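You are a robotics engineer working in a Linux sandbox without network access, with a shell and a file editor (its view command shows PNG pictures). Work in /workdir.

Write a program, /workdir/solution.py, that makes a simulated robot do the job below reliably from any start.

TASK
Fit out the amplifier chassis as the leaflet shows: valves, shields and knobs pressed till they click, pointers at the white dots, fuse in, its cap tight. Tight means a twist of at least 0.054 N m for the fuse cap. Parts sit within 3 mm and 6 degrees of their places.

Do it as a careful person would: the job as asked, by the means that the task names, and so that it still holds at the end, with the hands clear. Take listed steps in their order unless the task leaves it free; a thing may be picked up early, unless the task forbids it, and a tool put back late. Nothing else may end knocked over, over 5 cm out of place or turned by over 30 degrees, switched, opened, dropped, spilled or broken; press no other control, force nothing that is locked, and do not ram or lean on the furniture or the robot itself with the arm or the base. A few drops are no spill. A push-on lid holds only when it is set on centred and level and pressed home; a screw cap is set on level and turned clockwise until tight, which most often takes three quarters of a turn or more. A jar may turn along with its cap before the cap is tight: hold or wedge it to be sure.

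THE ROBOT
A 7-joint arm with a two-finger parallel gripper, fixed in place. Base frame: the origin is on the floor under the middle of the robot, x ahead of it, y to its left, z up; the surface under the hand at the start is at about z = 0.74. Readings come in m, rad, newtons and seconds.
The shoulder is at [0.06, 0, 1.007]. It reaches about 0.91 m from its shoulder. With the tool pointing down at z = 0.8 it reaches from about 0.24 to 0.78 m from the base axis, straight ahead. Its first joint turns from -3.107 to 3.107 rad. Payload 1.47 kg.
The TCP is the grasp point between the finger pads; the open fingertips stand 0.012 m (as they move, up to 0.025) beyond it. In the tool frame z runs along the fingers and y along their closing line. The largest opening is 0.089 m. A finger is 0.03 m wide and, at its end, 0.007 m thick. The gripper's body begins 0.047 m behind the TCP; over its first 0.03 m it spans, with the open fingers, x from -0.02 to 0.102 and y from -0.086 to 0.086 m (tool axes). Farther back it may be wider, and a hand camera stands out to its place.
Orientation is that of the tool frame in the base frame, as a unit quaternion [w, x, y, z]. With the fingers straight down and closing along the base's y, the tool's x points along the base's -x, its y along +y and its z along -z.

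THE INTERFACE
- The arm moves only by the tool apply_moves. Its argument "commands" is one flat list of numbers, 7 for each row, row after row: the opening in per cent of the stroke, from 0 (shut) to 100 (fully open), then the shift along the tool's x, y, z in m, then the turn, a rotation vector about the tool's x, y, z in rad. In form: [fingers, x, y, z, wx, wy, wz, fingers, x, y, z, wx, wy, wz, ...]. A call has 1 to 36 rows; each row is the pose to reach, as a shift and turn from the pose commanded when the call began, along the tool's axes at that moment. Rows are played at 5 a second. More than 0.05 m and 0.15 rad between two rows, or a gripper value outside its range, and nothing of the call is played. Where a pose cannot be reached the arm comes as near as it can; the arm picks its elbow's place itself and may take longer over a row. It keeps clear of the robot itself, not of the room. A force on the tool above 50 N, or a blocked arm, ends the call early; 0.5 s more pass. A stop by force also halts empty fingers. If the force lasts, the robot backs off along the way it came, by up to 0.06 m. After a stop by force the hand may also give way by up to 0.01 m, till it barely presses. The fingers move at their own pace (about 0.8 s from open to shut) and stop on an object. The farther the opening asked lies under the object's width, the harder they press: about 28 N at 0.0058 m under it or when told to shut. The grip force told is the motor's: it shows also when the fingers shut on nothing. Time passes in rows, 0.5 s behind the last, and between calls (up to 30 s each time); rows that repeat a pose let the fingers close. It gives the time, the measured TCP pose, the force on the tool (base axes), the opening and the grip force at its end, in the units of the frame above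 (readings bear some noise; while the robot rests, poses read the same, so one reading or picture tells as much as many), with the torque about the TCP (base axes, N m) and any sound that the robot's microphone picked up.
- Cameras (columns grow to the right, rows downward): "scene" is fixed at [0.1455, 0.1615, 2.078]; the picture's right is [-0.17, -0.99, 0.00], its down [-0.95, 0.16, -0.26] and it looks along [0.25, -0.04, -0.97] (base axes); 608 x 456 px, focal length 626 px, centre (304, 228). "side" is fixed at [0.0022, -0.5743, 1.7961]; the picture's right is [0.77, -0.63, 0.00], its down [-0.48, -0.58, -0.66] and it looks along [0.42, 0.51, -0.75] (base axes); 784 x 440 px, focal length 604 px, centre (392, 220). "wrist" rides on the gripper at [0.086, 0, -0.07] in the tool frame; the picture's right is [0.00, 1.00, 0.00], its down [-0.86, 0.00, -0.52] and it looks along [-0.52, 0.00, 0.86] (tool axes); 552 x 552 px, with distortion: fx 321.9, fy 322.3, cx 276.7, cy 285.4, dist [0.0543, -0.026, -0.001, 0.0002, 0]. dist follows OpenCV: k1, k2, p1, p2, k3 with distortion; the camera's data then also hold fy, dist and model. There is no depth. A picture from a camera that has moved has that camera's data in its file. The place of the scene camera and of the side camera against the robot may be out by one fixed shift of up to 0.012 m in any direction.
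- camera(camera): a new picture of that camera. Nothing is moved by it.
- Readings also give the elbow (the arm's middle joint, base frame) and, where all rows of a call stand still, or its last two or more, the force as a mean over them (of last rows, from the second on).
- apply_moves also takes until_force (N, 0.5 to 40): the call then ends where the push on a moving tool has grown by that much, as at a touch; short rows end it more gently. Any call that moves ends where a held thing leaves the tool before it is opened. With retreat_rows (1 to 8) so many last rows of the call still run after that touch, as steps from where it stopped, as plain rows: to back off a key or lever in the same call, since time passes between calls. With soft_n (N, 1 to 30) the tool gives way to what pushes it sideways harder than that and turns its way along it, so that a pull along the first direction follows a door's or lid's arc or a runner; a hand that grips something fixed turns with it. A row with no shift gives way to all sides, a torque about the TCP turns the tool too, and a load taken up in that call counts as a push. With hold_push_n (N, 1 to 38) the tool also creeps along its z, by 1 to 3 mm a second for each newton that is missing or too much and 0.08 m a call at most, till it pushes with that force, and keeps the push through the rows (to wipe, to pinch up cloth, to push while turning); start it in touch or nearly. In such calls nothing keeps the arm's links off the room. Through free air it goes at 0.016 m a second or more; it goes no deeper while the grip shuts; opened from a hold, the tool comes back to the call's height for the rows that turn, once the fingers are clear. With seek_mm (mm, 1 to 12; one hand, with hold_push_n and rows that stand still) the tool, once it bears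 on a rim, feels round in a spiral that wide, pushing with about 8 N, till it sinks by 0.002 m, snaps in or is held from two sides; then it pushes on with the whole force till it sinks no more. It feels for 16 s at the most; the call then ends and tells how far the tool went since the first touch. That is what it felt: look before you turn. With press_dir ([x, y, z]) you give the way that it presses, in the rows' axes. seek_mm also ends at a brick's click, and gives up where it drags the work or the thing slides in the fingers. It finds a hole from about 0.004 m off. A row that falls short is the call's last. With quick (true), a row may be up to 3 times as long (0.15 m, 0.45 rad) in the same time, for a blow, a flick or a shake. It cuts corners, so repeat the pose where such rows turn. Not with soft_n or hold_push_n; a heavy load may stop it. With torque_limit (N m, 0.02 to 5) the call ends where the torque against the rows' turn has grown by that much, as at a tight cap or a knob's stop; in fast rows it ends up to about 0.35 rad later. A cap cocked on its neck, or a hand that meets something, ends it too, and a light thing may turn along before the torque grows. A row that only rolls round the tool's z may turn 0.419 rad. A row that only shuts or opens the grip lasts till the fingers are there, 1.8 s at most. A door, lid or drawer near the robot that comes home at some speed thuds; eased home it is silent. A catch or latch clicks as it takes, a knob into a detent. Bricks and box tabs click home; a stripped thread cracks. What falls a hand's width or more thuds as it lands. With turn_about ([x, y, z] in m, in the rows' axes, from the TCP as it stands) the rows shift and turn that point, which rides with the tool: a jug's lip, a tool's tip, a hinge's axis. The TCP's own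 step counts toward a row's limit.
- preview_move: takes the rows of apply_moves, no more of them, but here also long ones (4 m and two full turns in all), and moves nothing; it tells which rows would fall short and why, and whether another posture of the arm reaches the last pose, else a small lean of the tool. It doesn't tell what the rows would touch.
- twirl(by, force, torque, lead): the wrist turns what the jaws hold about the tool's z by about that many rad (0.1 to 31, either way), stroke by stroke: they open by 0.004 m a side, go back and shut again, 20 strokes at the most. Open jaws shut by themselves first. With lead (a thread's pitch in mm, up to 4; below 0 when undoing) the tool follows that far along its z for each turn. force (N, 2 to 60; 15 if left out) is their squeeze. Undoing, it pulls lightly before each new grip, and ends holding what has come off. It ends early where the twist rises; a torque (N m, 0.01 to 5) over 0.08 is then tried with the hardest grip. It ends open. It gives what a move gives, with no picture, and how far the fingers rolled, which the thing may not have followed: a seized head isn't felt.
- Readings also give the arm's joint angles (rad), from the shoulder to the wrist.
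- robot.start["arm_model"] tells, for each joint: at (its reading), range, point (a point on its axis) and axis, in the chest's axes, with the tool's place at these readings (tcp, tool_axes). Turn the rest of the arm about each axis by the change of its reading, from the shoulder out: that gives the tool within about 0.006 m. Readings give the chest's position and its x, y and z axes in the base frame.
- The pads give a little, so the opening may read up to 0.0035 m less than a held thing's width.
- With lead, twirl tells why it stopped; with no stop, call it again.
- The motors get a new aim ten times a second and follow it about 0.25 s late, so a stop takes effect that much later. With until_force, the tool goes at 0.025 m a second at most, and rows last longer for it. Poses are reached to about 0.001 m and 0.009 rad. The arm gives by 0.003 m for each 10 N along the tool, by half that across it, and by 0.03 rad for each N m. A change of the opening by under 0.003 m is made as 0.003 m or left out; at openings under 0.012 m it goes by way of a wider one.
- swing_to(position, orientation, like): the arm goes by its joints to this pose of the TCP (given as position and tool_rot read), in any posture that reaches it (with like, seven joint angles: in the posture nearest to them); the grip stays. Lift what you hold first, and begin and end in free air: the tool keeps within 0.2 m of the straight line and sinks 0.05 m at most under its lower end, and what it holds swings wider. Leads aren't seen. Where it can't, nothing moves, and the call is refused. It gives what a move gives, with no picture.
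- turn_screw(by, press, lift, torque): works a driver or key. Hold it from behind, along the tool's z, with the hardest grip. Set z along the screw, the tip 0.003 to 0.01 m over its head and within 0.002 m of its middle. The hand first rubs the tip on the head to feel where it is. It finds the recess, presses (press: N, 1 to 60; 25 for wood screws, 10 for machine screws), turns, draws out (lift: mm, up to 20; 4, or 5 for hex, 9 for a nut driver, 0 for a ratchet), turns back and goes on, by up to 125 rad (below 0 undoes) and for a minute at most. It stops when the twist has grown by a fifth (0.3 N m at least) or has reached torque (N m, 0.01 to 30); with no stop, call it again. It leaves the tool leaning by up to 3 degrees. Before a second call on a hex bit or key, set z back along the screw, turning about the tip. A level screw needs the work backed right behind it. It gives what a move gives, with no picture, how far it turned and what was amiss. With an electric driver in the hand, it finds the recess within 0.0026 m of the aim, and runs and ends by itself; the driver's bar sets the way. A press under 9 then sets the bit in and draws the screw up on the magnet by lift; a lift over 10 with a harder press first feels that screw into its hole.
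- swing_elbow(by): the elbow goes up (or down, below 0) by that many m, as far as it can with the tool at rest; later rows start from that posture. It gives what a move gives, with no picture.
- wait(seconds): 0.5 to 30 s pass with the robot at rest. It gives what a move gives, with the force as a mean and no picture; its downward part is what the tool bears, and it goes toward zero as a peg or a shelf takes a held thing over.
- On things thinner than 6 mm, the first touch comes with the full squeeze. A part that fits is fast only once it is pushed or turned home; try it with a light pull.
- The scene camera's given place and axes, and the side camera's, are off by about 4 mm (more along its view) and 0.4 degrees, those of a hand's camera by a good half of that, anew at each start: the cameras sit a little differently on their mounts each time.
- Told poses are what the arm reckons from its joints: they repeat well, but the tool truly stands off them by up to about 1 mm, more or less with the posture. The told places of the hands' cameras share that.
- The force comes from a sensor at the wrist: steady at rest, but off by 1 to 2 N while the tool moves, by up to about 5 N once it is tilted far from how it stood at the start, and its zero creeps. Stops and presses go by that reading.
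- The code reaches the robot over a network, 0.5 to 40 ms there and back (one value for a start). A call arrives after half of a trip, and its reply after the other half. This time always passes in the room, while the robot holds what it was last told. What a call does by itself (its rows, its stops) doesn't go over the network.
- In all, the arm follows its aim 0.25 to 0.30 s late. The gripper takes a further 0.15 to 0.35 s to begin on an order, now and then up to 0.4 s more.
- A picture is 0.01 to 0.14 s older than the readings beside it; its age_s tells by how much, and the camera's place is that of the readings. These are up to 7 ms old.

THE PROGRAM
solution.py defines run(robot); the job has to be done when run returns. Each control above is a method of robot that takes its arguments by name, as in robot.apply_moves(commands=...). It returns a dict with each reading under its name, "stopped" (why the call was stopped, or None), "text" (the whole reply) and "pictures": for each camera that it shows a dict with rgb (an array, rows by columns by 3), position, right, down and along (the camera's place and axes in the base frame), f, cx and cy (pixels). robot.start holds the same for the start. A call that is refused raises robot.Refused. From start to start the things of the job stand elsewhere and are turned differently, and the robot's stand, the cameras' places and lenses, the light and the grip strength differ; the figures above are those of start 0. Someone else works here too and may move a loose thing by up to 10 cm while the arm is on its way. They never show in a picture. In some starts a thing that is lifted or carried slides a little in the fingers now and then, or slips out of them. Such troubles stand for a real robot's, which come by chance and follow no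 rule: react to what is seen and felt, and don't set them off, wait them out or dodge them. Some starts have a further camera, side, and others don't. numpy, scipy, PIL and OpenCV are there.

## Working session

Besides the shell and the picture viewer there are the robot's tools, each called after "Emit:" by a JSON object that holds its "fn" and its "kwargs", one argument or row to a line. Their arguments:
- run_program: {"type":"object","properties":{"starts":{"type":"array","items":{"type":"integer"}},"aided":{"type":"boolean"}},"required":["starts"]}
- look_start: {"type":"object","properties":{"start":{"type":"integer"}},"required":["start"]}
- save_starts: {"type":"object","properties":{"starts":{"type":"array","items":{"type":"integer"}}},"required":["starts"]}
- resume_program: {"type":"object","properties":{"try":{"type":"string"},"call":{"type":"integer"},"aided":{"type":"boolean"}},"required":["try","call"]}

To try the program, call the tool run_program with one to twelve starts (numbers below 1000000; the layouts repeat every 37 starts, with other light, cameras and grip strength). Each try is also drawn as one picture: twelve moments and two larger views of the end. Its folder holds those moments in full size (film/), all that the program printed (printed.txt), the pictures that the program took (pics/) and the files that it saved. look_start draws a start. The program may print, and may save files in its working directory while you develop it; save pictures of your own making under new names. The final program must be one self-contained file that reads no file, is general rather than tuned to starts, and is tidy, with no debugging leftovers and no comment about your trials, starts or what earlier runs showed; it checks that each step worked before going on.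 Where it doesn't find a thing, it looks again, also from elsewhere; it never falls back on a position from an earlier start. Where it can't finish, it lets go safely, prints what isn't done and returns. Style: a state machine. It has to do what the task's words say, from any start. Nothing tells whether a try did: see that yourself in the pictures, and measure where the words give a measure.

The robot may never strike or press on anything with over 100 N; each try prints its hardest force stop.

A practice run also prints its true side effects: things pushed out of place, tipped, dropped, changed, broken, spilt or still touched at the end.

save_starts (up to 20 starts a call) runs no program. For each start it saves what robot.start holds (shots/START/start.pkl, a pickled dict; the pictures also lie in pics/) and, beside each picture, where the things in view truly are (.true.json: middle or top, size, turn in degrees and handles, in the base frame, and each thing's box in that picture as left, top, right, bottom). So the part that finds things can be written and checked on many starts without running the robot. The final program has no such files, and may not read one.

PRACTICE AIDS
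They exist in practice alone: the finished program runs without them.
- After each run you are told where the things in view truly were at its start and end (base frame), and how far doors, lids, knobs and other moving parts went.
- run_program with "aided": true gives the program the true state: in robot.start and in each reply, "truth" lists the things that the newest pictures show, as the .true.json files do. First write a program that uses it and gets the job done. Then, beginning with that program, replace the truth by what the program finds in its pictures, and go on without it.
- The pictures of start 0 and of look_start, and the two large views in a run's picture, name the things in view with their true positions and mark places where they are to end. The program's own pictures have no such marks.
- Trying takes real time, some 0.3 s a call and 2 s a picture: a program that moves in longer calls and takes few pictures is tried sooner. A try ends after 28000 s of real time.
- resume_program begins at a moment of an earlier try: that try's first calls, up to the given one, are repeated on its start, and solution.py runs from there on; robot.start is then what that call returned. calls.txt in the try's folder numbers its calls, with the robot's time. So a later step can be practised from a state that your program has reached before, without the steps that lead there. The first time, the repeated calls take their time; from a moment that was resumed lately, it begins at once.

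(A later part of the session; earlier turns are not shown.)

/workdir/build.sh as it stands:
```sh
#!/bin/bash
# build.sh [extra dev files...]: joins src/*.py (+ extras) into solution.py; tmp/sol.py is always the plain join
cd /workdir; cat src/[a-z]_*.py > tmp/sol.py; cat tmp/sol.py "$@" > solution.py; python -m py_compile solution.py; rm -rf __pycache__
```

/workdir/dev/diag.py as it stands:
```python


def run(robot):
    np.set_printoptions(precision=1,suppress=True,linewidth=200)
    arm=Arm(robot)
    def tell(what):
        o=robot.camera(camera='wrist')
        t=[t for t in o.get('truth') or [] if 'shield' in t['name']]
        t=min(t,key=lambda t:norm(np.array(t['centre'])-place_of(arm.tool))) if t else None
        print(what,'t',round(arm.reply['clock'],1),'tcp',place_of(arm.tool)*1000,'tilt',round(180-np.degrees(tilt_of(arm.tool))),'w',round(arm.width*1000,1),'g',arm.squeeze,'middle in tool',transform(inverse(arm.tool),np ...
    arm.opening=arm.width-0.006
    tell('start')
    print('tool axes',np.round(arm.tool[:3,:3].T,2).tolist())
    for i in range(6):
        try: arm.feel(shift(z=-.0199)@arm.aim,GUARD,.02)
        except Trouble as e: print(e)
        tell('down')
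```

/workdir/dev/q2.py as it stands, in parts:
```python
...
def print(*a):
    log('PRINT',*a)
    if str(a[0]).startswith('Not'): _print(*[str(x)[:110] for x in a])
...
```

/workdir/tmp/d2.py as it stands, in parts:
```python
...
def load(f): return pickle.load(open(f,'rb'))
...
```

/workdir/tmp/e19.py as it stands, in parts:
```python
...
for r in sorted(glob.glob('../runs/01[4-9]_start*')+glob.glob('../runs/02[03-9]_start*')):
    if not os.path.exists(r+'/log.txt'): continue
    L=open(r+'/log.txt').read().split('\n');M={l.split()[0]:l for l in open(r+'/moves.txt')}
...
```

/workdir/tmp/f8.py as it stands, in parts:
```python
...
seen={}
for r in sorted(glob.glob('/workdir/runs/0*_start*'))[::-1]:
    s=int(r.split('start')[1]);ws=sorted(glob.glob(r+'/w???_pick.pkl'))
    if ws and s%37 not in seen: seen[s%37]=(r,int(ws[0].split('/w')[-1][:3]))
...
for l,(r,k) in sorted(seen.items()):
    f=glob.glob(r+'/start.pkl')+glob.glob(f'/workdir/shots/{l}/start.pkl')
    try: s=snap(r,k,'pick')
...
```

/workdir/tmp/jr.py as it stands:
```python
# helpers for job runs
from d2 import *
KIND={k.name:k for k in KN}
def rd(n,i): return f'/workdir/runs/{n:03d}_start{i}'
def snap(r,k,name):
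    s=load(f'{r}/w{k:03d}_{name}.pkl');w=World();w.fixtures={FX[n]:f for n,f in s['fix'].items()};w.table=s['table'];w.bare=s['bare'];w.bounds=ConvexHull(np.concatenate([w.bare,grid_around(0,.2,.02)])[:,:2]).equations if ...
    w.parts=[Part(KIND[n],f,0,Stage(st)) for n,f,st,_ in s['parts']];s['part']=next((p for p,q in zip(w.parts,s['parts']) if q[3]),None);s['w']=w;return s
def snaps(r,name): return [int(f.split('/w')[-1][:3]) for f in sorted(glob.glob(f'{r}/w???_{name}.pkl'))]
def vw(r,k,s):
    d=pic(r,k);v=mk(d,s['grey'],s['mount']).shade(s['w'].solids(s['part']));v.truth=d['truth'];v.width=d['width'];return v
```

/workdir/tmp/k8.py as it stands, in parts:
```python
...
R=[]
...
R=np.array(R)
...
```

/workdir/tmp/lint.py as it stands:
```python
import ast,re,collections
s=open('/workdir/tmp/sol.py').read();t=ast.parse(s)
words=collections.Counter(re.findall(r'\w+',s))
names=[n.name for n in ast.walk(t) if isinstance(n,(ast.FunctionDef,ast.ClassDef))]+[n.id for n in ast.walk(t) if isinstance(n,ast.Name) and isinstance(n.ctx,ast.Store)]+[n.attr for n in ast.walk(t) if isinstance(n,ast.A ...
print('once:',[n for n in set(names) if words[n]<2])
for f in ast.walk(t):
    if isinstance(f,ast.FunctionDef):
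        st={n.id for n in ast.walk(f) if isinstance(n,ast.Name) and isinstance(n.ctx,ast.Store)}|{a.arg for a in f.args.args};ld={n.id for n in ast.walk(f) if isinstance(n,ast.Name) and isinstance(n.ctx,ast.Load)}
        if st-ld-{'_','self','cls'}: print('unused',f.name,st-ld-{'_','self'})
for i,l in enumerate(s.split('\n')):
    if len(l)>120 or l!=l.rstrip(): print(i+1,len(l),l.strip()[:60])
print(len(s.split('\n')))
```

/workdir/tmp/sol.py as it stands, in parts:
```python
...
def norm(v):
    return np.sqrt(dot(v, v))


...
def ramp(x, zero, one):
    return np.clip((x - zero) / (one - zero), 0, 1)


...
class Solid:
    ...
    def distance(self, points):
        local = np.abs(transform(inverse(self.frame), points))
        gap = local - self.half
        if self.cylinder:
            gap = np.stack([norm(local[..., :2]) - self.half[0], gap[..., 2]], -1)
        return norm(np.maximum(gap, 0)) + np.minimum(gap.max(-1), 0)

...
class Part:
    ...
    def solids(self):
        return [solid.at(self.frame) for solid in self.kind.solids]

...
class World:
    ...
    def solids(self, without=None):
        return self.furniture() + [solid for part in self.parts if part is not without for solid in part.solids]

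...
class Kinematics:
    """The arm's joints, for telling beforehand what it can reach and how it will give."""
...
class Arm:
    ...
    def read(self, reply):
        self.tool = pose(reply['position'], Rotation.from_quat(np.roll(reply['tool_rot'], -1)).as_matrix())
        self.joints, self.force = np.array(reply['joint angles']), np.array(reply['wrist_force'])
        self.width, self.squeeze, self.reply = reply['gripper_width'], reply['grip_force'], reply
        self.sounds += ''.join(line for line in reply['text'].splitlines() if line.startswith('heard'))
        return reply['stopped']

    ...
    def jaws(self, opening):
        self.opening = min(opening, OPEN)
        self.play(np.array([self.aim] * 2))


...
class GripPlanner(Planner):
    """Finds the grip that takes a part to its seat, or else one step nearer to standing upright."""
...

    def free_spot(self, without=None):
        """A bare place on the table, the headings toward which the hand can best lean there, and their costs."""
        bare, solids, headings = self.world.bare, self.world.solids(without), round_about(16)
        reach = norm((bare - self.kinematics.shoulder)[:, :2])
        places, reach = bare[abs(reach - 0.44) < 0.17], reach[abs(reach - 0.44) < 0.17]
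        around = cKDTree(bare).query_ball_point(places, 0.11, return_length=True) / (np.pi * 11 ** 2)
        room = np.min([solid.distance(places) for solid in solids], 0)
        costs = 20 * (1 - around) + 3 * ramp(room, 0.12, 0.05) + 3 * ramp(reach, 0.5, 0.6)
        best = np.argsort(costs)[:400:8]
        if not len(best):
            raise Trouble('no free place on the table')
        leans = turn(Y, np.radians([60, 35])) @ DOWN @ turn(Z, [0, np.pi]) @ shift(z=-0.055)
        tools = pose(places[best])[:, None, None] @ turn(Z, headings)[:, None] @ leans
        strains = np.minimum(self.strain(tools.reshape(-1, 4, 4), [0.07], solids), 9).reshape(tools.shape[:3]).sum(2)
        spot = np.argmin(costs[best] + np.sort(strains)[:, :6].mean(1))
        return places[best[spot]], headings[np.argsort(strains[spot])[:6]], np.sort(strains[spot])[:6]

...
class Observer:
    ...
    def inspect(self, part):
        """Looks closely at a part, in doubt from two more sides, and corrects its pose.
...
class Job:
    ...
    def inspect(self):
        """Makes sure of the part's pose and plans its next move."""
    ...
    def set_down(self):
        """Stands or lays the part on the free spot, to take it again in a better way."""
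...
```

```bash
cd /workdir/tmp && cat > f9.py <<'EOF'
from jr import *
import inspect,textwrap,sol
src=textwrap.dedent(inspect.getsource(GripPlanner.free_spot))
def variant(wt):
    s=src.replace("    best = np.argsort(costs)",f"    edges = ConvexHull(bare[:, :2]).equations\n    costs += {wt} * ramp(np.max(places[:, :2] @ edges[:, :2].T + edges[:, 2], 1), -0.2, -0.1)\n    best = np.argsort(costs)")
    g=dict(vars(sol));exec(s,g);return g['free_spot']
seen={}
for r in sorted(glob.glob('/workdir/runs/0*_start*'))[::-1]:
    s=int(r.split('start')[1]);ws=sorted(glob.glob(r+'/w???_pick.pkl'))
    if ws and s%37 not in seen: seen[s%37]=(r,int(ws[0].split('/w')[-1][:3]))
W=(0,2,4);R={wt:[] for wt in W}
for l,(r,k) in sorted(seen.items()):
    f=glob.glob(r+'/start.pkl')+glob.glob(f'/workdir/shots/{l}/start.pkl');s=snap(r,k,'pick')
    w=s['w'];p=GripPlanner(Kinematics(load(f[0])),w);e=ConvexHull(w.bare[:,:2]).equations
    for wt in W:
        spot,h,st=variant(wt)(p,s['part'])
        R[wt].append((-np.max(e[:,:2]@spot[:2]+e[:,2])*100,norm((spot-p.kinematics.shoulder)[:2])*100,min(x.distance(spot[None])[0] for x in w.solids(s['part']))*100,st.mean()))
for wt in W:
    a=np.array(R[wt]);print(wt,'mean edge/reach/room/strain',a.mean(0))
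    print('  edge',*np.int32(a[:,0].round()));print('  room',*np.int32(a[:,2].round()));print('  strn',*np.int32(a[:,3].round()))
EOF
python f9.py
```

```text
0 mean edge/reach/room/strain [10.2  55.63 13.68  6.26]
  edge 10 11 11 8 13 9 11 11 8 11 11 10 11 12 5 8 7 10 6 11 11 9 10 10 9 12 11 10 10 11 11 14 18 11 12 8 6
  room 17 18 16 8 12 14 9 12 11 9 12 13 12 20 7 11 11 14 12 15 11 16 12 19 12 19 13 17 12 19 18 19 12 17 20 10 7
  strn 5 5 5 5 7 6 6 7 9 7 7 8 7 5 7 8 5 6 7 6 8 6 7 6 7 5 7 6 6 5 6 5 6 6 5 8 5
2 mean edge/reach/room/strain [11.7  56.1  13.17  6.33]
  edge 9 11 19 7 9 16 10 12 8 11 11 12 19 11 7 8 7 20 12 12 12 10 11 12 17 14 11 8 11 12 13 15 19 12 11 8 5
  room 18 12 12 9 16 15 9 12 11 9 12 12 8 22 7 11 11 10 12 12 12 17 14 17 12 13 12 16 12 18 19 16 13 17 22 10 9
  strn 5 7 5 6 6 5 6 8 9 7 7 8 5 5 7 8 5 6 8 7 8 6 6 6 7 7 7 5 6 6 5 5 6 5 5 8 6
4 mean edge/reach/room/strain [13.64 56.92 12.11  6.61]
  edge 15 21 19 6 17 16 11 11 8 12 11 7 16 20 5 8 6 19 12 17 12 15 11 17 18 13 11 14 19 20 13 15 20 14 21 8 6
  room 17 11 14 9 8 15 10 11 11 9 12 12 12 14 8 11 11 11 12 12 12 10 14 12 11 18 12 18 12 10 19 16 12 15 11 10 7
  strn 5 6 5 5 6 5 6 7 9 8 7 6 7 7 7 8 5 6 8 7 8 7 6 8 8 5 7 6 7 8 5 5 6 6 7 8 6
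```

```bash
cd /workdir && ./build.sh && python tmp/lint.py && diff dev/sol_026.py solution.py; md5sum solution.py; cp solution.py dev/sol_031.py
```

```text
once: ['screw', 'align', 'press', 'recover', 'withdraw', 'set_down', '__post_init__', 'choose']
2006
650c650,651
<     return frame @ turn(Z, angles[np.argmax(stripes * (1 - 0.02 * asides ** 2))])
---
>     stripes *= 1 - 0.02 * asides ** 2
>     return frame @ turn(Z, np.angle(ramp(stripes / stripes.max(), 0.9, 1) @ np.exp(1j * angles)))
6deae89d0b23f3e379e22013b13f7fec  solution.py
```

Emit:
{"fn": "run_program", "kwargs": {
  "starts": [242,243,244,245,246,247,248]
}}

```text
start 242: the program ran to its end; ended at 1244 s after 639 calls; force stops 0; side effects: none; picture: runs/031_start242/film.png
truly, at the start (base frame, m): amplifier chassis middle [0.387, 0.398, 0.796], turned 74.0 degrees; small valve middle [0.328, 0.667, 0.75], turned 32.0 degrees; small valve middle [0.184, 0.627, 0.784], turned -49.0 degrees; small valve middle [0.18, 0.532, 0.784], turned -49.0 degrees; valve shield middle [0.691, 0.279, 0.764], turned 38.0 degrees; valve shield middle [0.678, 0.211, 0.787], turned -52.0 degrees; black output valve middle [0.234, 0.67, 0.795], turned -49.0 degrees; black output valve middle [0.075, 0.569, 0.755], turned -133.0 degrees; brown rectifier valve middle [0.23, 0.574, 0.792], turned -49.0 degrees; red knob middle [0.627, 0.171, 0.766], turned -2.0 degrees; cream knob middle [0.584, 0.226, 0.766], turned -122.0 degrees; fuse cap middle [0.57, 0.098, 0.767], turned -115.0 degrees; valve block middle [0.207, 0.601, 0.751], turned -49.0 degrees
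truly, at the end (base frame, m): amplifier chassis middle [0.387, 0.398, 0.796], turned 74.0 degrees; small valve middle [0.393, 0.396, 0.825], turned 118.0 degrees; small valve middle [0.376, 0.338, 0.825], turned 54.0 degrees; small valve middle [0.358, 0.279, 0.825], turned 64.0 degrees; valve shield middle [0.376, 0.338, 0.827], turned 175.0 degrees; valve shield middle [0.358, 0.279, 0.827], turned 74.0 degrees; black output valve middle [0.406, 0.458, 0.842], turned 164.0 degrees; black output valve middle [0.425, 0.519, 0.843], turned -11.0 degrees; brown rectifier valve middle [0.329, 0.414, 0.839], turned 114.0 degrees; red knob middle [0.414, 0.263, 0.807], turned 73.0 degrees; cream knob middle [0.431, 0.322, 0.807], turned 73.0 degrees; fuse cap middle [0.483, 0.501, 0.81], turned 14.0 degrees; fittings block middle [0.605, 0.198, 0.748], turned -52.0 degrees; valve block middle [0.207, 0.601, 0.751], turned -50.0 degrees
Done: the small valve at V1.
Done: the small valve at V2.
Done: the small valve at V3.
Done: the shield at V1.
set_down: stopped in row 4: the held thing left the tool; the commanded pose is now the measured one
set_down: stopped in row 8: the held thing left the tool; the commanded pose is now the measured one
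Done: the shield at V2.
Done: the brown valve at V6.
Done: the black valve at V4.
Done: the black valve at V5.
Done: the red knob at VOLUME.
Done: the cream knob at TONE.
Done: the fuse at FUSE.
Done: the fuse cap at FUSE.

start 243: the program ran to its end; ended at 1958 s after 1007 calls; force stops 1, the hardest at 50 N; side effects: none; picture: runs/031_start243/film.png
truly, at the start (base frame, m): amplifier chassis middle [0.369, 0.44, 0.796], turned -155.0 degrees; amplifier fuse middle [0.49, 0.221, 0.761], turned -45.0 degrees; small valve middle [0.261, 0.681, 0.784], turned -49.0 degrees; small valve middle [0.166, 0.691, 0.784], turned -49.0 degrees; small valve middle [0.205, 0.565, 0.751], turned -152.0 degrees; valve shield middle [0.569, 0.346, 0.77], turned 149.0 degrees; valve shield middle [0.629, 0.262, 0.787], turned -45.0 degrees; black output valve middle [0.215, 0.734, 0.795], turned -49.0 degrees; black output valve middle [0.116, 0.649, 0.795], turned -49.0 degrees; brown rectifier valve middle [0.211, 0.639, 0.792], turned -49.0 degrees; red knob middle [0.583, 0.216, 0.766], turned 5.0 degrees; cream knob middle [0.494, 0.361, 0.75], turned 116.0 degrees; fuse cap middle [0.552, 0.115, 0.751], turned 10.0 degrees; fittings block middle [0.559, 0.24, 0.748], turned -45.0 degrees; amplifier leaflet middle [0.58, 0.679, 0.873], turned -39.0 degrees
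truly, at the end (base frame, m): amplifier chassis middle [0.369, 0.44, 0.796], turned -155.0 degrees; small valve middle [0.422, 0.471, 0.825], turned 24.0 degrees; small valve middle [0.477, 0.497, 0.825], turned -35.0 degrees; small valve middle [0.366, 0.446, 0.825], turned 87.0 degrees; valve shield middle [0.422, 0.472, 0.827], turned -56.0 degrees; valve shield middle [0.477, 0.497, 0.827], turned 65.0 degrees; black output valve middle [0.254, 0.389, 0.842], turned -76.0 degrees; black output valve middle [0.311, 0.415, 0.842], turned -155.0 degrees; brown rectifier valve middle [0.394, 0.386, 0.839], turned -155.0 degrees; red knob middle [0.453, 0.55, 0.807], turned -154.0 degrees; cream knob middle [0.397, 0.524, 0.807], turned -155.0 degrees; fuse cap middle [0.228, 0.446, 0.81], turned -143.0 degrees; valve block middle [0.188, 0.665, 0.751], turned -49.0 degrees
Done: the small valve at V1.
Done: the small valve at V2.
Done: the small valve at V3.
insert: stopped in row 4: the held thing left the tool; the commanded pose is now the measured one
Done: the shield at V1.
insert: stopped in row 4: the held thing left the tool; the commanded pose is now the measured one
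insert: the shield would not go in at V2
Done: the shield at V2.
Done: the brown valve at V6.
Done: the black valve at V4.
Done: the black valve at V5.
Done: the red knob at VOLUME.
insert: stopped in row 11: the held thing left the tool; the commanded pose is now the measured one
Done: the cream knob at TONE.
Done: the fuse at FUSE.
Done: the fuse cap at FUSE.

start 244: the program ran to its end; ended at 1079 s after 574 calls; force stops 0; side effects: none; picture: runs/031_start244/film.png
truly, at the start (base frame, m): amplifier chassis middle [0.411, 0.433, 0.796], turned -138.0 degrees; amplifier fuse middle [0.527, 0.273, 0.761], turned -46.0 degrees; small valve middle [0.293, 0.691, 0.784], turned -47.0 degrees; small valve middle [0.198, 0.698, 0.784], turned -47.0 degrees; small valve middle [0.209, 0.539, 0.751], turned 2.0 degrees; valve shield middle [0.577, 0.426, 0.754], turned 125.0 degrees; valve shield middle [0.667, 0.31, 0.787], turned -46.0 degrees; black output valve middle [0.245, 0.743, 0.795], turned -47.0 degrees; black output valve middle [0.076, 0.66, 0.755], turned 147.0 degrees; brown rectifier valve middle [0.245, 0.647, 0.792], turned -47.0 degrees; red knob middle [0.62, 0.265, 0.766], turned 4.0 degrees; cream knob middle [0.572, 0.315, 0.766], turned -116.0 degrees; fuse cap middle [0.533, 0.192, 0.751], turned 159.0 degrees; fittings block middle [0.596, 0.29, 0.748], turned -46.0 degrees
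truly, at the end (base frame, m): amplifier chassis middle [0.411, 0.433, 0.796], turned -137.0 degrees; small valve middle [0.452, 0.479, 0.825], turned -58.0 degrees; small valve middle [0.497, 0.52, 0.825], turned -98.0 degrees; small valve middle [0.407, 0.438, 0.825], turned 112.0 degrees; valve shield middle [0.452, 0.479, 0.827], turned 66.0 degrees; valve shield middle [0.497, 0.52, 0.827], turned 97.0 degrees; black output valve middle [0.363, 0.392, 0.842], turned 152.0 degrees; black output valve middle [0.317, 0.35, 0.842], turned 137.0 degrees; brown rectifier valve middle [0.452, 0.389, 0.839], turned -138.0 degrees; red knob middle [0.458, 0.563, 0.807], turned -138.0 degrees; cream knob middle [0.413, 0.522, 0.807], turned -138.0 degrees; fuse cap middle [0.275, 0.395, 0.81], turned -105.0 degrees; valve block middle [0.221, 0.673, 0.751], turned -47.0 degrees
Done: the small valve at V1.
Done: the small valve at V2.
Done: the small valve at V3.
Done: the shield at V1.
Done: the shield at V2.
Done: the brown valve at V6.
Done: the black valve at V4.
Done: the black valve at V5.
Done: the red knob at VOLUME.
Done: the cream knob at TONE.
Done: the fuse at FUSE.
Done: the fuse cap at FUSE.

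start 245: the program ran to its end; ended at 565 s after 263 calls; force stops 0; side effects: none; picture: runs/031_start245/film.png
truly, at the start (base frame, m): amplifier chassis middle [0.368, 0.422, 0.796], turned -145.0 degrees; amplifier fuse middle [0.484, 0.219, 0.761], turned -44.0 degrees; small valve middle [0.244, 0.657, 0.784], turned -43.0 degrees; small valve middle [0.149, 0.656, 0.784], turned -43.0 degrees; small valve middle [0.156, 0.561, 0.784], turned -43.0 degrees; valve shield middle [0.528, 0.364, 0.754], turned 141.0 degrees; valve shield middle [0.622, 0.262, 0.787], turned -44.0 degrees; black output valve middle [0.193, 0.704, 0.795], turned -43.0 degrees; black output valve middle [0.079, 0.548, 0.756], turned -1.0 degrees; brown rectifier valve middle [0.2, 0.609, 0.792], turned -43.0 degrees; red knob middle [0.577, 0.215, 0.766], turned 6.0 degrees; cream knob middle [0.524, 0.305, 0.766], turned -103.0 degrees; fuse cap middle [0.534, 0.17, 0.767], turned -44.0 degrees; valve block middle [0.174, 0.633, 0.751], turned -43.0 degrees
truly, at the end (base frame, m): amplifier chassis middle [0.368, 0.422, 0.796], turned -145.0 degrees; amplifier fuse middle [0.484, 0.219, 0.761], turned -44.0 degrees; small valve middle [0.365, 0.427, 0.825], turned -176.0 degrees; small valve middle [0.414, 0.461, 0.826], turned 174.0 degrees; small valve middle [0.465, 0.496, 0.825], turned -175.0 degrees; valve shield middle [0.668, -0.054, 0.754], turned 167.0 degrees; valve shield middle [0.617, 0.406, 0.754], turned 16.0 degrees; black output valve middle [0.193, 0.704, 0.795], turned -43.0 degrees; black output valve middle [0.079, 0.548, 0.756], turned -1.0 degrees; brown rectifier valve middle [0.2, 0.609, 0.792], turned -43.0 degrees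; red knob middle [0.577, 0.215, 0.766], turned 6.0 degrees; cream knob middle [0.524, 0.305, 0.766], turned -103.0 degrees; fuse cap middle [0.534, 0.17, 0.767], turned -44.0 degrees; fittings block middle [0.552, 0.239, 0.748], turned -44.0 degrees
Done: the small valve at V1.
Done: the small valve at V2.
Done: the small valve at V3.
insert: stopped in row 4: the held thing left the tool; the commanded pose is now the measured one
set_down: stopped in row 4: the held thing left the tool; the commanded pose is now the measured one
set_down: the hand met something on its way down
set_down: the hand met something on its way down
set_down: the hand met something on its way down
set_down: the hand met something on its way down
set_down: the hand met something on its way down
set_down: the hand met something on its way down
set_down: the hand met something on its way down
set_down: the hand met something on its way down
set_down: the hand met something on its way down
set_down: the hand met something on its way down
set_down: stopped in row 5: the held thing left the tool; the commanded pose is now the measured one
Not done: the shield at V1.
Not done: the shield at V2.
Not done: the brown valve at V6.
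Not done: the black valve at V4.
Not done: the black valve at V5.
Not done: the red knob at VOLUME.
Not done: the cream knob at TONE.
Not done: the fuse at FUSE.
Not done: the fuse cap at FUSE.

start 246: the program ran to its end; ended at 1262 s after 661 calls; force stops 0; side effects: none; picture: runs/031_start246/film.png
truly, at the start (base frame, m): amplifier chassis middle [0.378, 0.378, 0.796], turned -45.0 degrees; amplifier fuse middle [0.49, 0.151, 0.761], turned -45.0 degrees; small valve middle [0.301, 0.594, 0.75], turned 18.0 degrees; small valve middle [0.145, 0.583, 0.784], turned -45.0 degrees; small valve middle [0.186, 0.435, 0.75], turned -37.0 degrees; valve shield middle [0.526, 0.274, 0.754], turned 132.0 degrees; valve shield middle [0.629, 0.191, 0.787], turned -45.0 degrees; black output valve middle [0.191, 0.629, 0.795], turned -45.0 degrees; black output valve middle [0.068, 0.483, 0.755], turned -127.0 degrees; brown rectifier valve middle [0.194, 0.534, 0.792], turned -45.0 degrees; red knob middle [0.583, 0.145, 0.766], turned 5.0 degrees; cream knob middle [0.534, 0.195, 0.766], turned -115.0 degrees; fuse cap middle [0.535, 0.031, 0.751], turned 113.0 degrees; fittings block middle [0.559, 0.17, 0.748], turned -45.0 degrees
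truly, at the end (base frame, m): amplifier chassis middle [0.378, 0.378, 0.796], turned -45.0 degrees; small valve middle [0.374, 0.374, 0.825], turned -114.0 degrees; small valve middle [0.288, 0.46, 0.825], turned -95.0 degrees; small valve middle [0.331, 0.417, 0.825], turned -150.0 degrees; valve shield middle [0.331, 0.417, 0.827], turned 57.0 degrees; valve shield middle [0.288, 0.46, 0.827], turned 100.0 degrees; black output valve middle [0.421, 0.332, 0.842], turned -45.0 degrees; black output valve middle [0.465, 0.287, 0.842], turned -80.0 degrees; brown rectifier valve middle [0.42, 0.421, 0.839], turned -46.0 degrees; red knob middle [0.246, 0.419, 0.807], turned -47.0 degrees; cream knob middle [0.29, 0.376, 0.807], turned -46.0 degrees; fuse cap middle [0.422, 0.244, 0.81], turned -175.0 degrees; fittings block middle [0.558, 0.17, 0.748], turned -45.0 degrees; amplifier leaflet middle [0.613, 0.505, 0.873], turned -54.0 degrees
Done: the small valve at V1.
Done: the small valve at V2.
Done: the small valve at V3.
Done: the shield at V1.
Done: the shield at V2.
Done: the brown valve at V6.
Done: the black valve at V4.
Done: the black valve at V5.
Done: the red knob at VOLUME.
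Done: the cream knob at TONE.
Done: the fuse at FUSE.
Done: the fuse cap at FUSE.

start 247: the program ran to its end; ended at 1219 s after 639 calls; force stops 2, the hardest at 50 N; side effects: none; picture: runs/031_start247/film.png
truly, at the start (base frame, m): amplifier chassis middle [0.324, 0.463, 0.796], turned -46.0 degrees; amplifier fuse middle [0.423, 0.22, 0.761], turned -48.0 degrees; small valve middle [0.158, 0.695, 0.784], turned -48.0 degrees; small valve middle [0.063, 0.704, 0.784], turned -48.0 degrees; small valve middle [0.072, 0.534, 0.75], turned -71.0 degrees; valve shield middle [0.518, 0.305, 0.787], turned -48.0 degrees; valve shield middle [0.564, 0.253, 0.787], turned -48.0 degrees; black output valve middle [0.111, 0.747, 0.795], turned -48.0 degrees; black output valve middle [-0.035, 0.564, 0.755], turned 131.0 degrees; brown rectifier valve middle [0.109, 0.652, 0.792], turned -48.0 degrees; red knob middle [0.516, 0.209, 0.766], turned 2.0 degrees; cream knob middle [0.425, 0.32, 0.751], turned -115.0 degrees; fuse cap middle [0.387, 0.08, 0.751], turned -54.0 degrees
truly, at the end (base frame, m): amplifier chassis middle [0.324, 0.463, 0.796], turned -46.0 degrees; small valve middle [0.277, 0.503, 0.825], turned -66.0 degrees; small valve middle [0.234, 0.546, 0.825], turned 74.0 degrees; small valve middle [0.32, 0.459, 0.826], turned -120.0 degrees; valve shield middle [0.234, 0.546, 0.827], turned 174.0 degrees; valve shield middle [0.277, 0.503, 0.827], turned 136.0 degrees; black output valve middle [0.366, 0.416, 0.842], turned 30.0 degrees; black output valve middle [0.41, 0.371, 0.842], turned -11.0 degrees; brown rectifier valve middle [0.367, 0.505, 0.839], turned -46.0 degrees; red knob middle [0.193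, 0.506, 0.807], turned -47.0 degrees; cream knob middle [0.235, 0.462, 0.807], turned -47.0 degrees; fuse cap middle [0.365, 0.328, 0.81], turned 145.0 degrees; fittings block middle [0.492, 0.235, 0.748], turned -48.0 degrees; amplifier leaflet middle [0.575, 0.571, 0.873], turned -37.0 degrees
Done: the small valve at V1.
Done: the small valve at V2.
Done: the small valve at V3.
Done: the shield at V1.
Done: the shield at V2.
Done: the brown valve at V6.
Done: the black valve at V4.
Done: the black valve at V5.
Done: the red knob at VOLUME.
Done: the cream knob at TONE.
Done: the fuse at FUSE.
Done: the fuse cap at FUSE.

start 248: the program ran to its end; ended at 1232 s after 661 calls; force stops 0; side effects: none; picture: runs/031_start248/film.png
truly, at the start (base frame, m): amplifier chassis middle [0.378, 0.449, 0.796], turned -45.0 degrees; amplifier fuse middle [0.49, 0.222, 0.761], turned -45.0 degrees; small valve middle [0.286, 0.623, 0.751], turned 48.0 degrees; small valve middle [0.154, 0.683, 0.784], turned -44.0 degrees; small valve middle [0.21, 0.574, 0.75], turned 136.0 degrees; valve shield middle [0.58, 0.311, 0.787], turned -45.0 degrees; valve shield middle [0.629, 0.262, 0.787], turned -45.0 degrees; black output valve middle [0.2, 0.73, 0.795], turned -44.0 degrees; black output valve middle [0.109, 0.637, 0.795], turned -44.0 degrees; brown rectifier valve middle [0.204, 0.635, 0.792], turned -44.0 degrees; red knob middle [0.583, 0.216, 0.766], turned 5.0 degrees; cream knob middle [0.515, 0.316, 0.75], turned -175.0 degrees; fuse cap middle [0.567, 0.081, 0.751], turned 44.0 degrees; valve block middle [0.179, 0.659, 0.751], turned -44.0 degrees
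truly, at the end (base frame, m): amplifier chassis middle [0.378, 0.449, 0.796], turned -45.0 degrees; amplifier fuse middle [0.422, 0.315, 0.801], turned -166.0 degrees; small valve middle [0.374, 0.445, 0.825], turned -28.0 degrees; small valve middle [0.288, 0.531, 0.825], turned -5.0 degrees; small valve middle [0.331, 0.488, 0.826], turned -29.0 degrees; valve shield middle [0.288, 0.531, 0.827], turned -168.0 degrees; valve shield middle [0.331, 0.488, 0.827], turned 142.0 degrees; black output valve middle [0.466, 0.359, 0.842], turned 44.0 degrees; black output valve middle [0.421, 0.403, 0.842], turned -45.0 degrees; brown rectifier valve middle [0.42, 0.491, 0.839], turned -45.0 degrees; red knob middle [0.247, 0.49, 0.807], turned -45.0 degrees; cream knob middle [0.29, 0.447, 0.807], turned -46.0 degrees; fuse cap middle [0.422, 0.315, 0.81], turned -20.0 degrees; fittings block middle [0.559, 0.241, 0.748], turned -45.0 degrees
Done: the small valve at V1.
Done: the small valve at V2.
Done: the small valve at V3.
Done: the shield at V1.
Done: the shield at V2.
Done: the brown valve at V6.
Done: the black valve at V4.
Done: the black valve at V5.
Done: the red knob at VOLUME.
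Done: the cream knob at TONE.
Done: the fuse at FUSE.
Done: the fuse cap at FUSE.
```

```bash
cd /workdir
awk '$2>270' runs/031_start245/calls.txt | awk '{printf "%s:%s:%s ", $1,$2,substr($4,1,1)}' | fold -w 230; echo; grep -n "^GUARD" src/*.py; grep -n "^SHIELD" -A4 src/b_shapes.py; grep -n "SHIELD:" src/*.py; ls runs/031_start245/film
```

```text
147:270.6:a 148:272.6:a 149:274.2:a 150:275.2:a 151:277.9:a 152:278.7:a 153:279.5:a 154:280.7:a 155:282.9:a 156:283.0:c 157:286.6:a 158:286.6:c 159:299.6:a 160:301.0:s 161:304.0:a 162:304.1:c 163:305.4:a 164:308.1:a 165:310.2:a 16
6:312.0:a 167:313.3:a 168:316.6:a 169:319.5:a 170:320.8:s 171:320.8:c 172:324.5:a 173:324.5:c 174:329.2:a 175:333.2:a 176:334.5:s 177:334.6:c 178:338.2:a 179:338.2:c 180:343.6:a 181:343.6:c 182:346.9:a 183:349.9:a 184:351.2:s 185:
351.3:c 186:359.2:a 187:364.0:a 188:364.0:c 189:365.5:a 190:367.7:a 191:369.1:a 192:370.9:a 193:372.5:a 194:375.5:a 195:378.8:a 196:380.4:a 197:382.3:a 198:382.4:c 199:385.9:a 200:385.9:c 201:390.4:a 202:394.2:a 203:395.6:s 204:39
5.6:c 205:398.9:a 206:398.9:c 207:404.0:a 208:404.1:c 209:409.2:a 210:409.2:c 211:413.8:a 212:418.2:a 213:423.5:a 214:423.5:c 215:425.0:a 216:427.2:a 217:428.8:a 218:430.6:a 219:432.2:a 220:435.0:a 221:437.8:a 222:444.1:a 223:446.
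9:a 224:447.9:a 225:454.3:a 226:457.3:a 227:458.2:a 228:464.4:a 229:467.3:a 230:468.1:a 231:474.4:a 232:477.2:a 233:478.0:a 234:484.4:a 235:487.1:a 236:488.2:a 237:494.4:a 238:497.2:a 239:498.1:a 240:504.4:a 241:507.1:a 242:508.3:
s 243:509.1:a 244:515.4:a 245:518.1:a 246:519.1:a 247:525.5:a 248:528.1:a 249:529.1:a 250:535.4:a 251:538.1:a 252:541.2:a 253:544.0:a 254:545.4:s 255:545.5:c 256:549.1:a 257:549.1:c 258:553.6:a 259:557.6:a 260:557.7:c 261:561.3:a 
262:561.4:c 263:564.7:a 
src/h_eyes.py:3:GUARD = 5.0
189:SHIELD = Kind('shield', Lathe(
190-    [(0, 0), (0, 13.3), (10, 13.3), (11, 14), (62, 14), (62, 5.8), (61.9, 5.8), (61.9, 0)],
191-    [(62, 14, 0.7), (62, 5.8, 2), (0, 12.8, 1), (10.5, 13.8, 0.5)], [(20, 61.8, STEEL, 1), (62, 62, STEEL, 0.7)]),
192-    [(0, 10, 13.5), (10, 62, 14)], (90, 14), par=0.55, hold=32, mouth=(62, 5.8))
193-RED_KNOB, CREAM_KNOB = knob('red knob', RED), knob('cream knob', CREAM)
src/b_shapes.py:209:            BLACK_VALVE: Descent(17, 15, 8, 1, 3, 60), SHIELD: Descent(63, 4.5, 1, 0, 1, 15),
00_0s.png
01_14s.png
02_46s.png
03_68s.png
04_122s.png
05_153s.png
06_193s.png
07_241s.png
08_317s.png
09_379s.png
10_474s.png
11_565s.png
```

View /workdir/runs/031_start245/film.png

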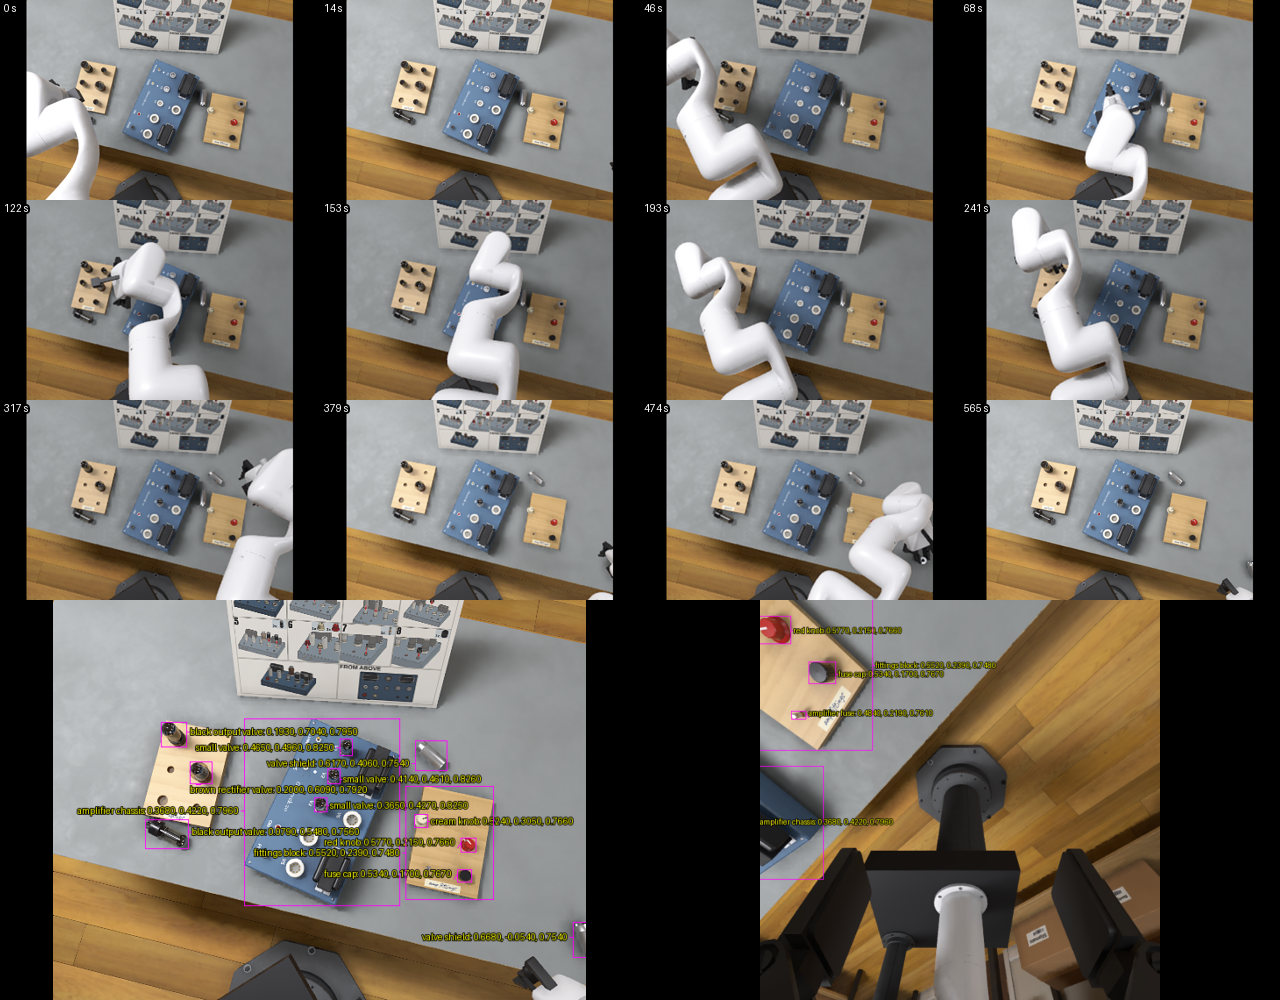

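```bash
cd /workdir && for s in 221 222 223; do grep -o " w[0-9.-]* g[0-9.]*" runs/025_start$s/moves.txt | awk '{w=substr($1,2)+0;g=substr($2,2)+0; if(g>5){k=int(w/4)*4; n[k]++; S[k]+=g}} END{for(k=0;k<44;k+=4) if(n[k]) printf "w%d: %.1f(%d)  ",k,S[k]/n[k],n[k]; print ""}'; done
grep -H "left the tool" runs/0{1[2-9],2[0345]}_start*/log.txt | grep PRINT | grep -v "^runs/017" | cut -d: -f1 | uniq -c | awk '{print $2}' | while read f; do echo -n "$f: "; grep -n "PRINT" $f | awk '/Done/{d++} /left the tool/{printf "step%d ", d+1}'; echo; done | sed 's#runs/##; s#/log.txt##' | paste -sd'|'
python - <<'EOF'
s=open('dev/diag.py').read()
a=s.index("    for i in range(6)")
s=s[:a]+'''    print('force',arm.force,robot.start['stopped'])
    for c in ('scene','wrist'):
        o=robot.camera(camera=c);print([t for t in o['truth'] if 'shield' in t['name']])
'''
open('dev/diag.py','w').write(s)
EOF
./build.sh dev/diag.py
```

```text
w0: 21.9(167)  w4: 27.3(7)  w20: 27.1(64)  w24: 27.2(8)  w28: 27.1(47)  w36: 27.2(14)  
w0: 21.8(149)  w4: 27.2(10)  w16: 17.2(13)  w20: 18.4(50)  w24: 16.1(3)  w28: 16.4(43)  w36: 16.8(12)  
w0: 22.0(157)  w4: 27.1(7)  w16: 21.7(7)  w20: 26.7(64)  w24: 27.2(49)  w28: 27.4(24)  w36: 27.2(12)  
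012_start24: step4 |013_start6: step3 |014_start21: step9 step10 |014_start24: step2 |016_start16: step5 |016_start68: step2 step3 step4 |018_start11: step3 |019_start34: step5 |020_start39: step5 |024_start216: step4 step5 step8 |024_start217: step5 |024_start218: step8 
```

Emit:
{"fn": "resume_program", "kwargs": {
  "try": "031_start245",
  "call": 222,
  "aided": true
}}

```text
start 245: the program ran to its end; ended at 444 s after 3 calls; force stops 0; side effects: va shield0 is still touched; picture: runs/032_start245/film.png
truly, at the start (base frame, m): amplifier chassis middle [0.368, 0.422, 0.796], turned -145.0 degrees; amplifier fuse middle [0.484, 0.219, 0.761], turned -44.0 degrees; small valve middle [0.244, 0.657, 0.784], turned -43.0 degrees; small valve middle [0.149, 0.656, 0.784], turned -43.0 degrees; small valve middle [0.156, 0.561, 0.784], turned -43.0 degrees; valve shield middle [0.528, 0.364, 0.754], turned 141.0 degrees; valve shield middle [0.622, 0.262, 0.787], turned -44.0 degrees; black output valve middle [0.193, 0.704, 0.795], turned -43.0 degrees; black output valve middle [0.079, 0.548, 0.756], turned -1.0 degrees; brown rectifier valve middle [0.2, 0.609, 0.792], turned -43.0 degrees; red knob middle [0.577, 0.215, 0.766], turned 6.0 degrees; cream knob middle [0.524, 0.305, 0.766], turned -103.0 degrees; fuse cap middle [0.534, 0.17, 0.767], turned -44.0 degrees; valve block middle [0.174, 0.633, 0.751], turned -43.0 degrees
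truly, at the end (base frame, m): amplifier chassis middle [0.368, 0.422, 0.796], turned -145.0 degrees; amplifier fuse middle [0.484, 0.219, 0.761], turned -44.0 degrees; small valve middle [0.365, 0.427, 0.825], turned -176.0 degrees; small valve middle [0.414, 0.461, 0.826], turned 174.0 degrees; small valve middle [0.465, 0.496, 0.825], turned -175.0 degrees; valve shield middle [0.637, 0.009, 0.772], turned -155.0 degrees; valve shield middle [0.617, 0.406, 0.754], turned 16.0 degrees; black output valve middle [0.193, 0.704, 0.795], turned -43.0 degrees; black output valve middle [0.079, 0.548, 0.756], turned -1.0 degrees; brown rectifier valve middle [0.2, 0.609, 0.792], turned -43.0 degrees; red knob middle [0.577, 0.215, 0.766], turned 6.0 degrees; cream knob middle [0.524, 0.305, 0.766], turned -103.0 degrees; fuse cap middle [0.534, 0.17, 0.767], turned -44.0 degrees; fittings block middle [0.552, 0.239, 0.748], turned -44.0 degrees
start t 444.1 tcp [641.5  31.4 813.9] tilt 60 w 27.2 g 15.9 middle in tool [-24.9   0.5  40.7]
tool axes [[-0.09, -0.49, 0.87], [-0.98, 0.18, -0.0], [-0.15, -0.85, -0.5]]
force [-2.5  1.9  3.2] stopped in row 8: the force on the tool changed by as much as was asked; the commanded pose now lies on the row's line, as far along as the tool got
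[{'name': 'valve shield', 'centre': [0.637, 0.009, 0.772], 'size': [0.028, 0.028, 0.062], 'yaw': -155.0, 'tilt': 1, 'foot_top_z': [0.74, 0.803]}, {'name': 'valve shield', 'centre': [0.617, 0.406, 0.754], 'size': [0.028, 0.028, 0.062], 'yaw': 16.0, 'tilt': 90, 'foot_top_z': [0.738, 0.77]}]
[{'name': 'valve shield', 'centre': [0.637, 0.009, 0.772], 'size': [0.028, 0.028, 0.062], 'yaw': -155.0, 'tilt': 1, 'foot_top_z': [0.74, 0.803]}, {'name': 'valve shield', 'centre': [0.617, 0.406, 0.754], 'size': [0.028, 0.028, 0.062], 'yaw': 16.0, 'tilt': 90, 'foot_top_z': [0.738, 0.77]}]
```

```bash
cd /workdir && ./build.sh && ls runs/032_start245/pics && cd tmp && rm -f a.png && python - <<'EOF'
import glob,cv2,numpy as np
r='../runs/031_start245'
cams=[(int(l.split()[0]),float(l.split()[1])) for l in open(r+'/calls.txt') if 'camera' in l]
fs=sorted(glob.glob(r+'/pics/*.png'));fs=fs[len(fs)-len(cams):]
L=[(str(c),f) for (c,t),f in zip(cams,fs) if c in(162,188,210,214)]+[('held',sorted(glob.glob('../runs/032_start245/pics/*wrist.png'))[-1])]
T=[]
for n,f in L:
    im=cv2.resize(cv2.imread(f),(300,300));cv2.putText(im,n,(2,14),0,.5,(0,255,255),1);T.append(im)
cv2.imwrite('a.png',np.hstack(T))
EOF
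```

```text
258_wrist.json
258_wrist.png
259_scene.json
259_scene.png
260_wrist.json
260_wrist.png
```

View /workdir/tmp/a.png

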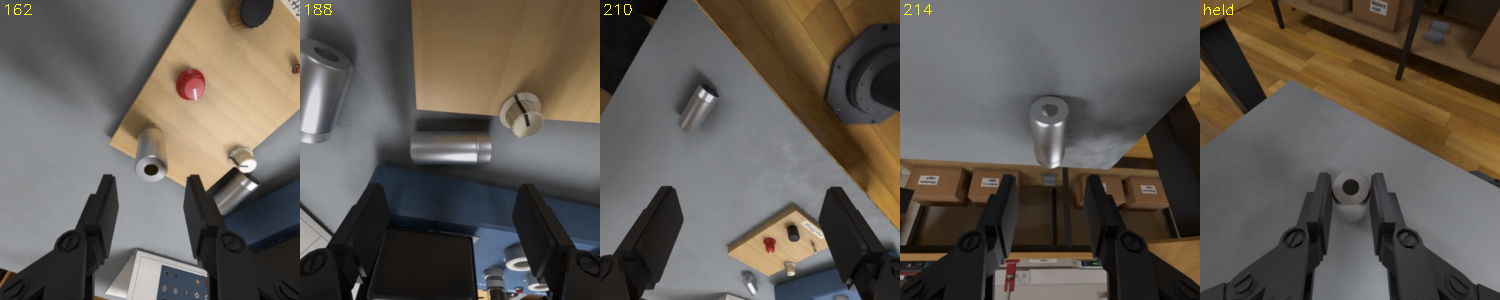

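```bash
cd /workdir
python - <<'EOF'
import glob,re,numpy as np
o=[]
for r in sorted(glob.glob('runs/01[2-689]_start*')+glob.glob('runs/02[0345]_start*')):
    try: t=open(r+'/moves.txt').read();l=open(r+'/log.txt').read()
    except: continue
    a=np.array([(float(w),float(g)) for w,g in re.findall(r' w([\d.-]+) g([\d.]+)',t)])
    g=a[(a[:,0]>15)&(a[:,1]>6),1]
    if len(g): o.append(f"{r[5:].replace('_start','/')}:{np.percentile(g,15):.0f}-{np.percentile(g,85):.0f}"+'*'*len(re.findall('PRINT.*left the tool',l)))
print(' '.join(o))
EOF
grep -o "^c[0-9]* t[0-9.]*\| w[0-9.-]* g[0-9.]*" runs/025_start222/moves.txt | paste - - | awk '{g=substr($4,2)+0;w=substr($3,2)+0; if(g>5&&w>3){printf "%s %s %s | ",$1,$3,$4;p=1} else if(p){print "";p=0}}' | cut -c1-130 | head -8
python - <<'EOF'
s=open('dev/diag.py').read()
a=s.index("    tell('start')")
s=s[:a]+'''    print(arm.width,arm.squeeze)
    for o in (.021,.018,.014,.006,0,0):
        arm.jaws(o);print(o,arm.width,arm.squeeze,arm.reply['clock'])
'''
open('dev/diag.py','w').write(s)
EOF
./build.sh dev/diag.py
```

```text
012/0:27-28 012/2:27-28 012/24:27-27* 013/0:27-28 013/6:21-22* 014/13:17-20 014/14:16-17 014/20:16-22 014/21:27-28** 014/24:27-28* 014/25:22-28 014/26:17-19 014/9:21-28 015/1:21-24 015/14:16-22 015/16:27-27 015/19:16-20 015/27:21-22 015/31:27-28 015/35:22-28 016/16:27-28* 016/3:21-22 016/38:16-19 016/5:17-22 016/64:21-22 016/68:20-22*** 016/7:27-28 018/11:27-28* 018/17:16-19 018/22:17-22 018/23:16-19 018/28:22-28 018/29:16-19 018/30:27-28 019/32:17-22 019/33:16-22 019/34:27-28* 019/36:16-18 019/43:16-22 019/57:21-27 019/61:17-22 020/37:19-22 020/39:27-28* 020/50:16-17 020/54:22-28 020/56:16-19 020/59:27-28 023/210:22-27 023/213:16-18 024/214:16-20 024/215:19-22 024/216:16-17*** 024/217:21-25* 024/218:22-28*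 024/219:27-28 024/220:22-28 025/221:27-28 025/222:16-18 025/223:27-28 025/224:16-20 025/225:22-28 025/226:27-28 025/227:16-19
c67 w21.6 g18.6 | c68 w21.6 g18.4 | c69 w21.6 g18.6 | c70 w21.6 g18.3 | c71 w21.6 g18.5 | c73 w21.6 g18.0 | c74 w21.6 g17.9 | c75 
c98 w21.2 g17.9 | c99 w21.2 g18.0 | c100 w21.2 g17.4 | c101 w21.2 g17.9 | c102 w21.2 g18.0 | c104 w21.2 g17.2 | c105 w21.2 g17.2 |
c128 w21.6 g17.1 | c129 w21.6 g16.7 | c130 w21.6 g16.7 | c131 w21.2 g16.6 | c132 w21.2 g16.6 | c134 w21.2 g16.3 | c135 w21.2 g16.3
c158 w28.1 g17.2 | c159 w28.1 g16.5 | c160 w28.1 g17.0 | c161 w28.1 g16.9 | c162 w28.1 g16.9 | c164 w28.1 g16.1 | c165 w28.1 g16.3
c200 w28.1 g16.5 | c201 w28.1 g16.4 | c202 w28.1 g16.9 | c203 w28.1 g17.1 | c204 w28.1 g16.4 | c205 w28.1 g16.6 | c206 w28.1 g15.9
c244 w36.9 g16.6 | c245 w36.9 g16.1 | c246 w36.9 g17.1 | c247 w36.9 g16.9 | c248 w36.9 g16.9 | c250 w36.9 g16.6 | c251 w36.9 g16.9
c285 w28.8 g16.5 | c286 w28.8 g6.8 | c287 w28.8 g16.8 | c288 w28.8 g16.7 | c289 w28.8 g16.7 | c291 w28.8 g16.7 | c292 w28.8 g16.8 
c326 w28.8 g16.7 | c327 w28.8 g16.9 | c328 w28.8 g16.4 | c329 w28.8 g15.9 | c330 w28.8 g16.7 | c332 w28.8 g16.5 | c333 w28.8 g16.6
```

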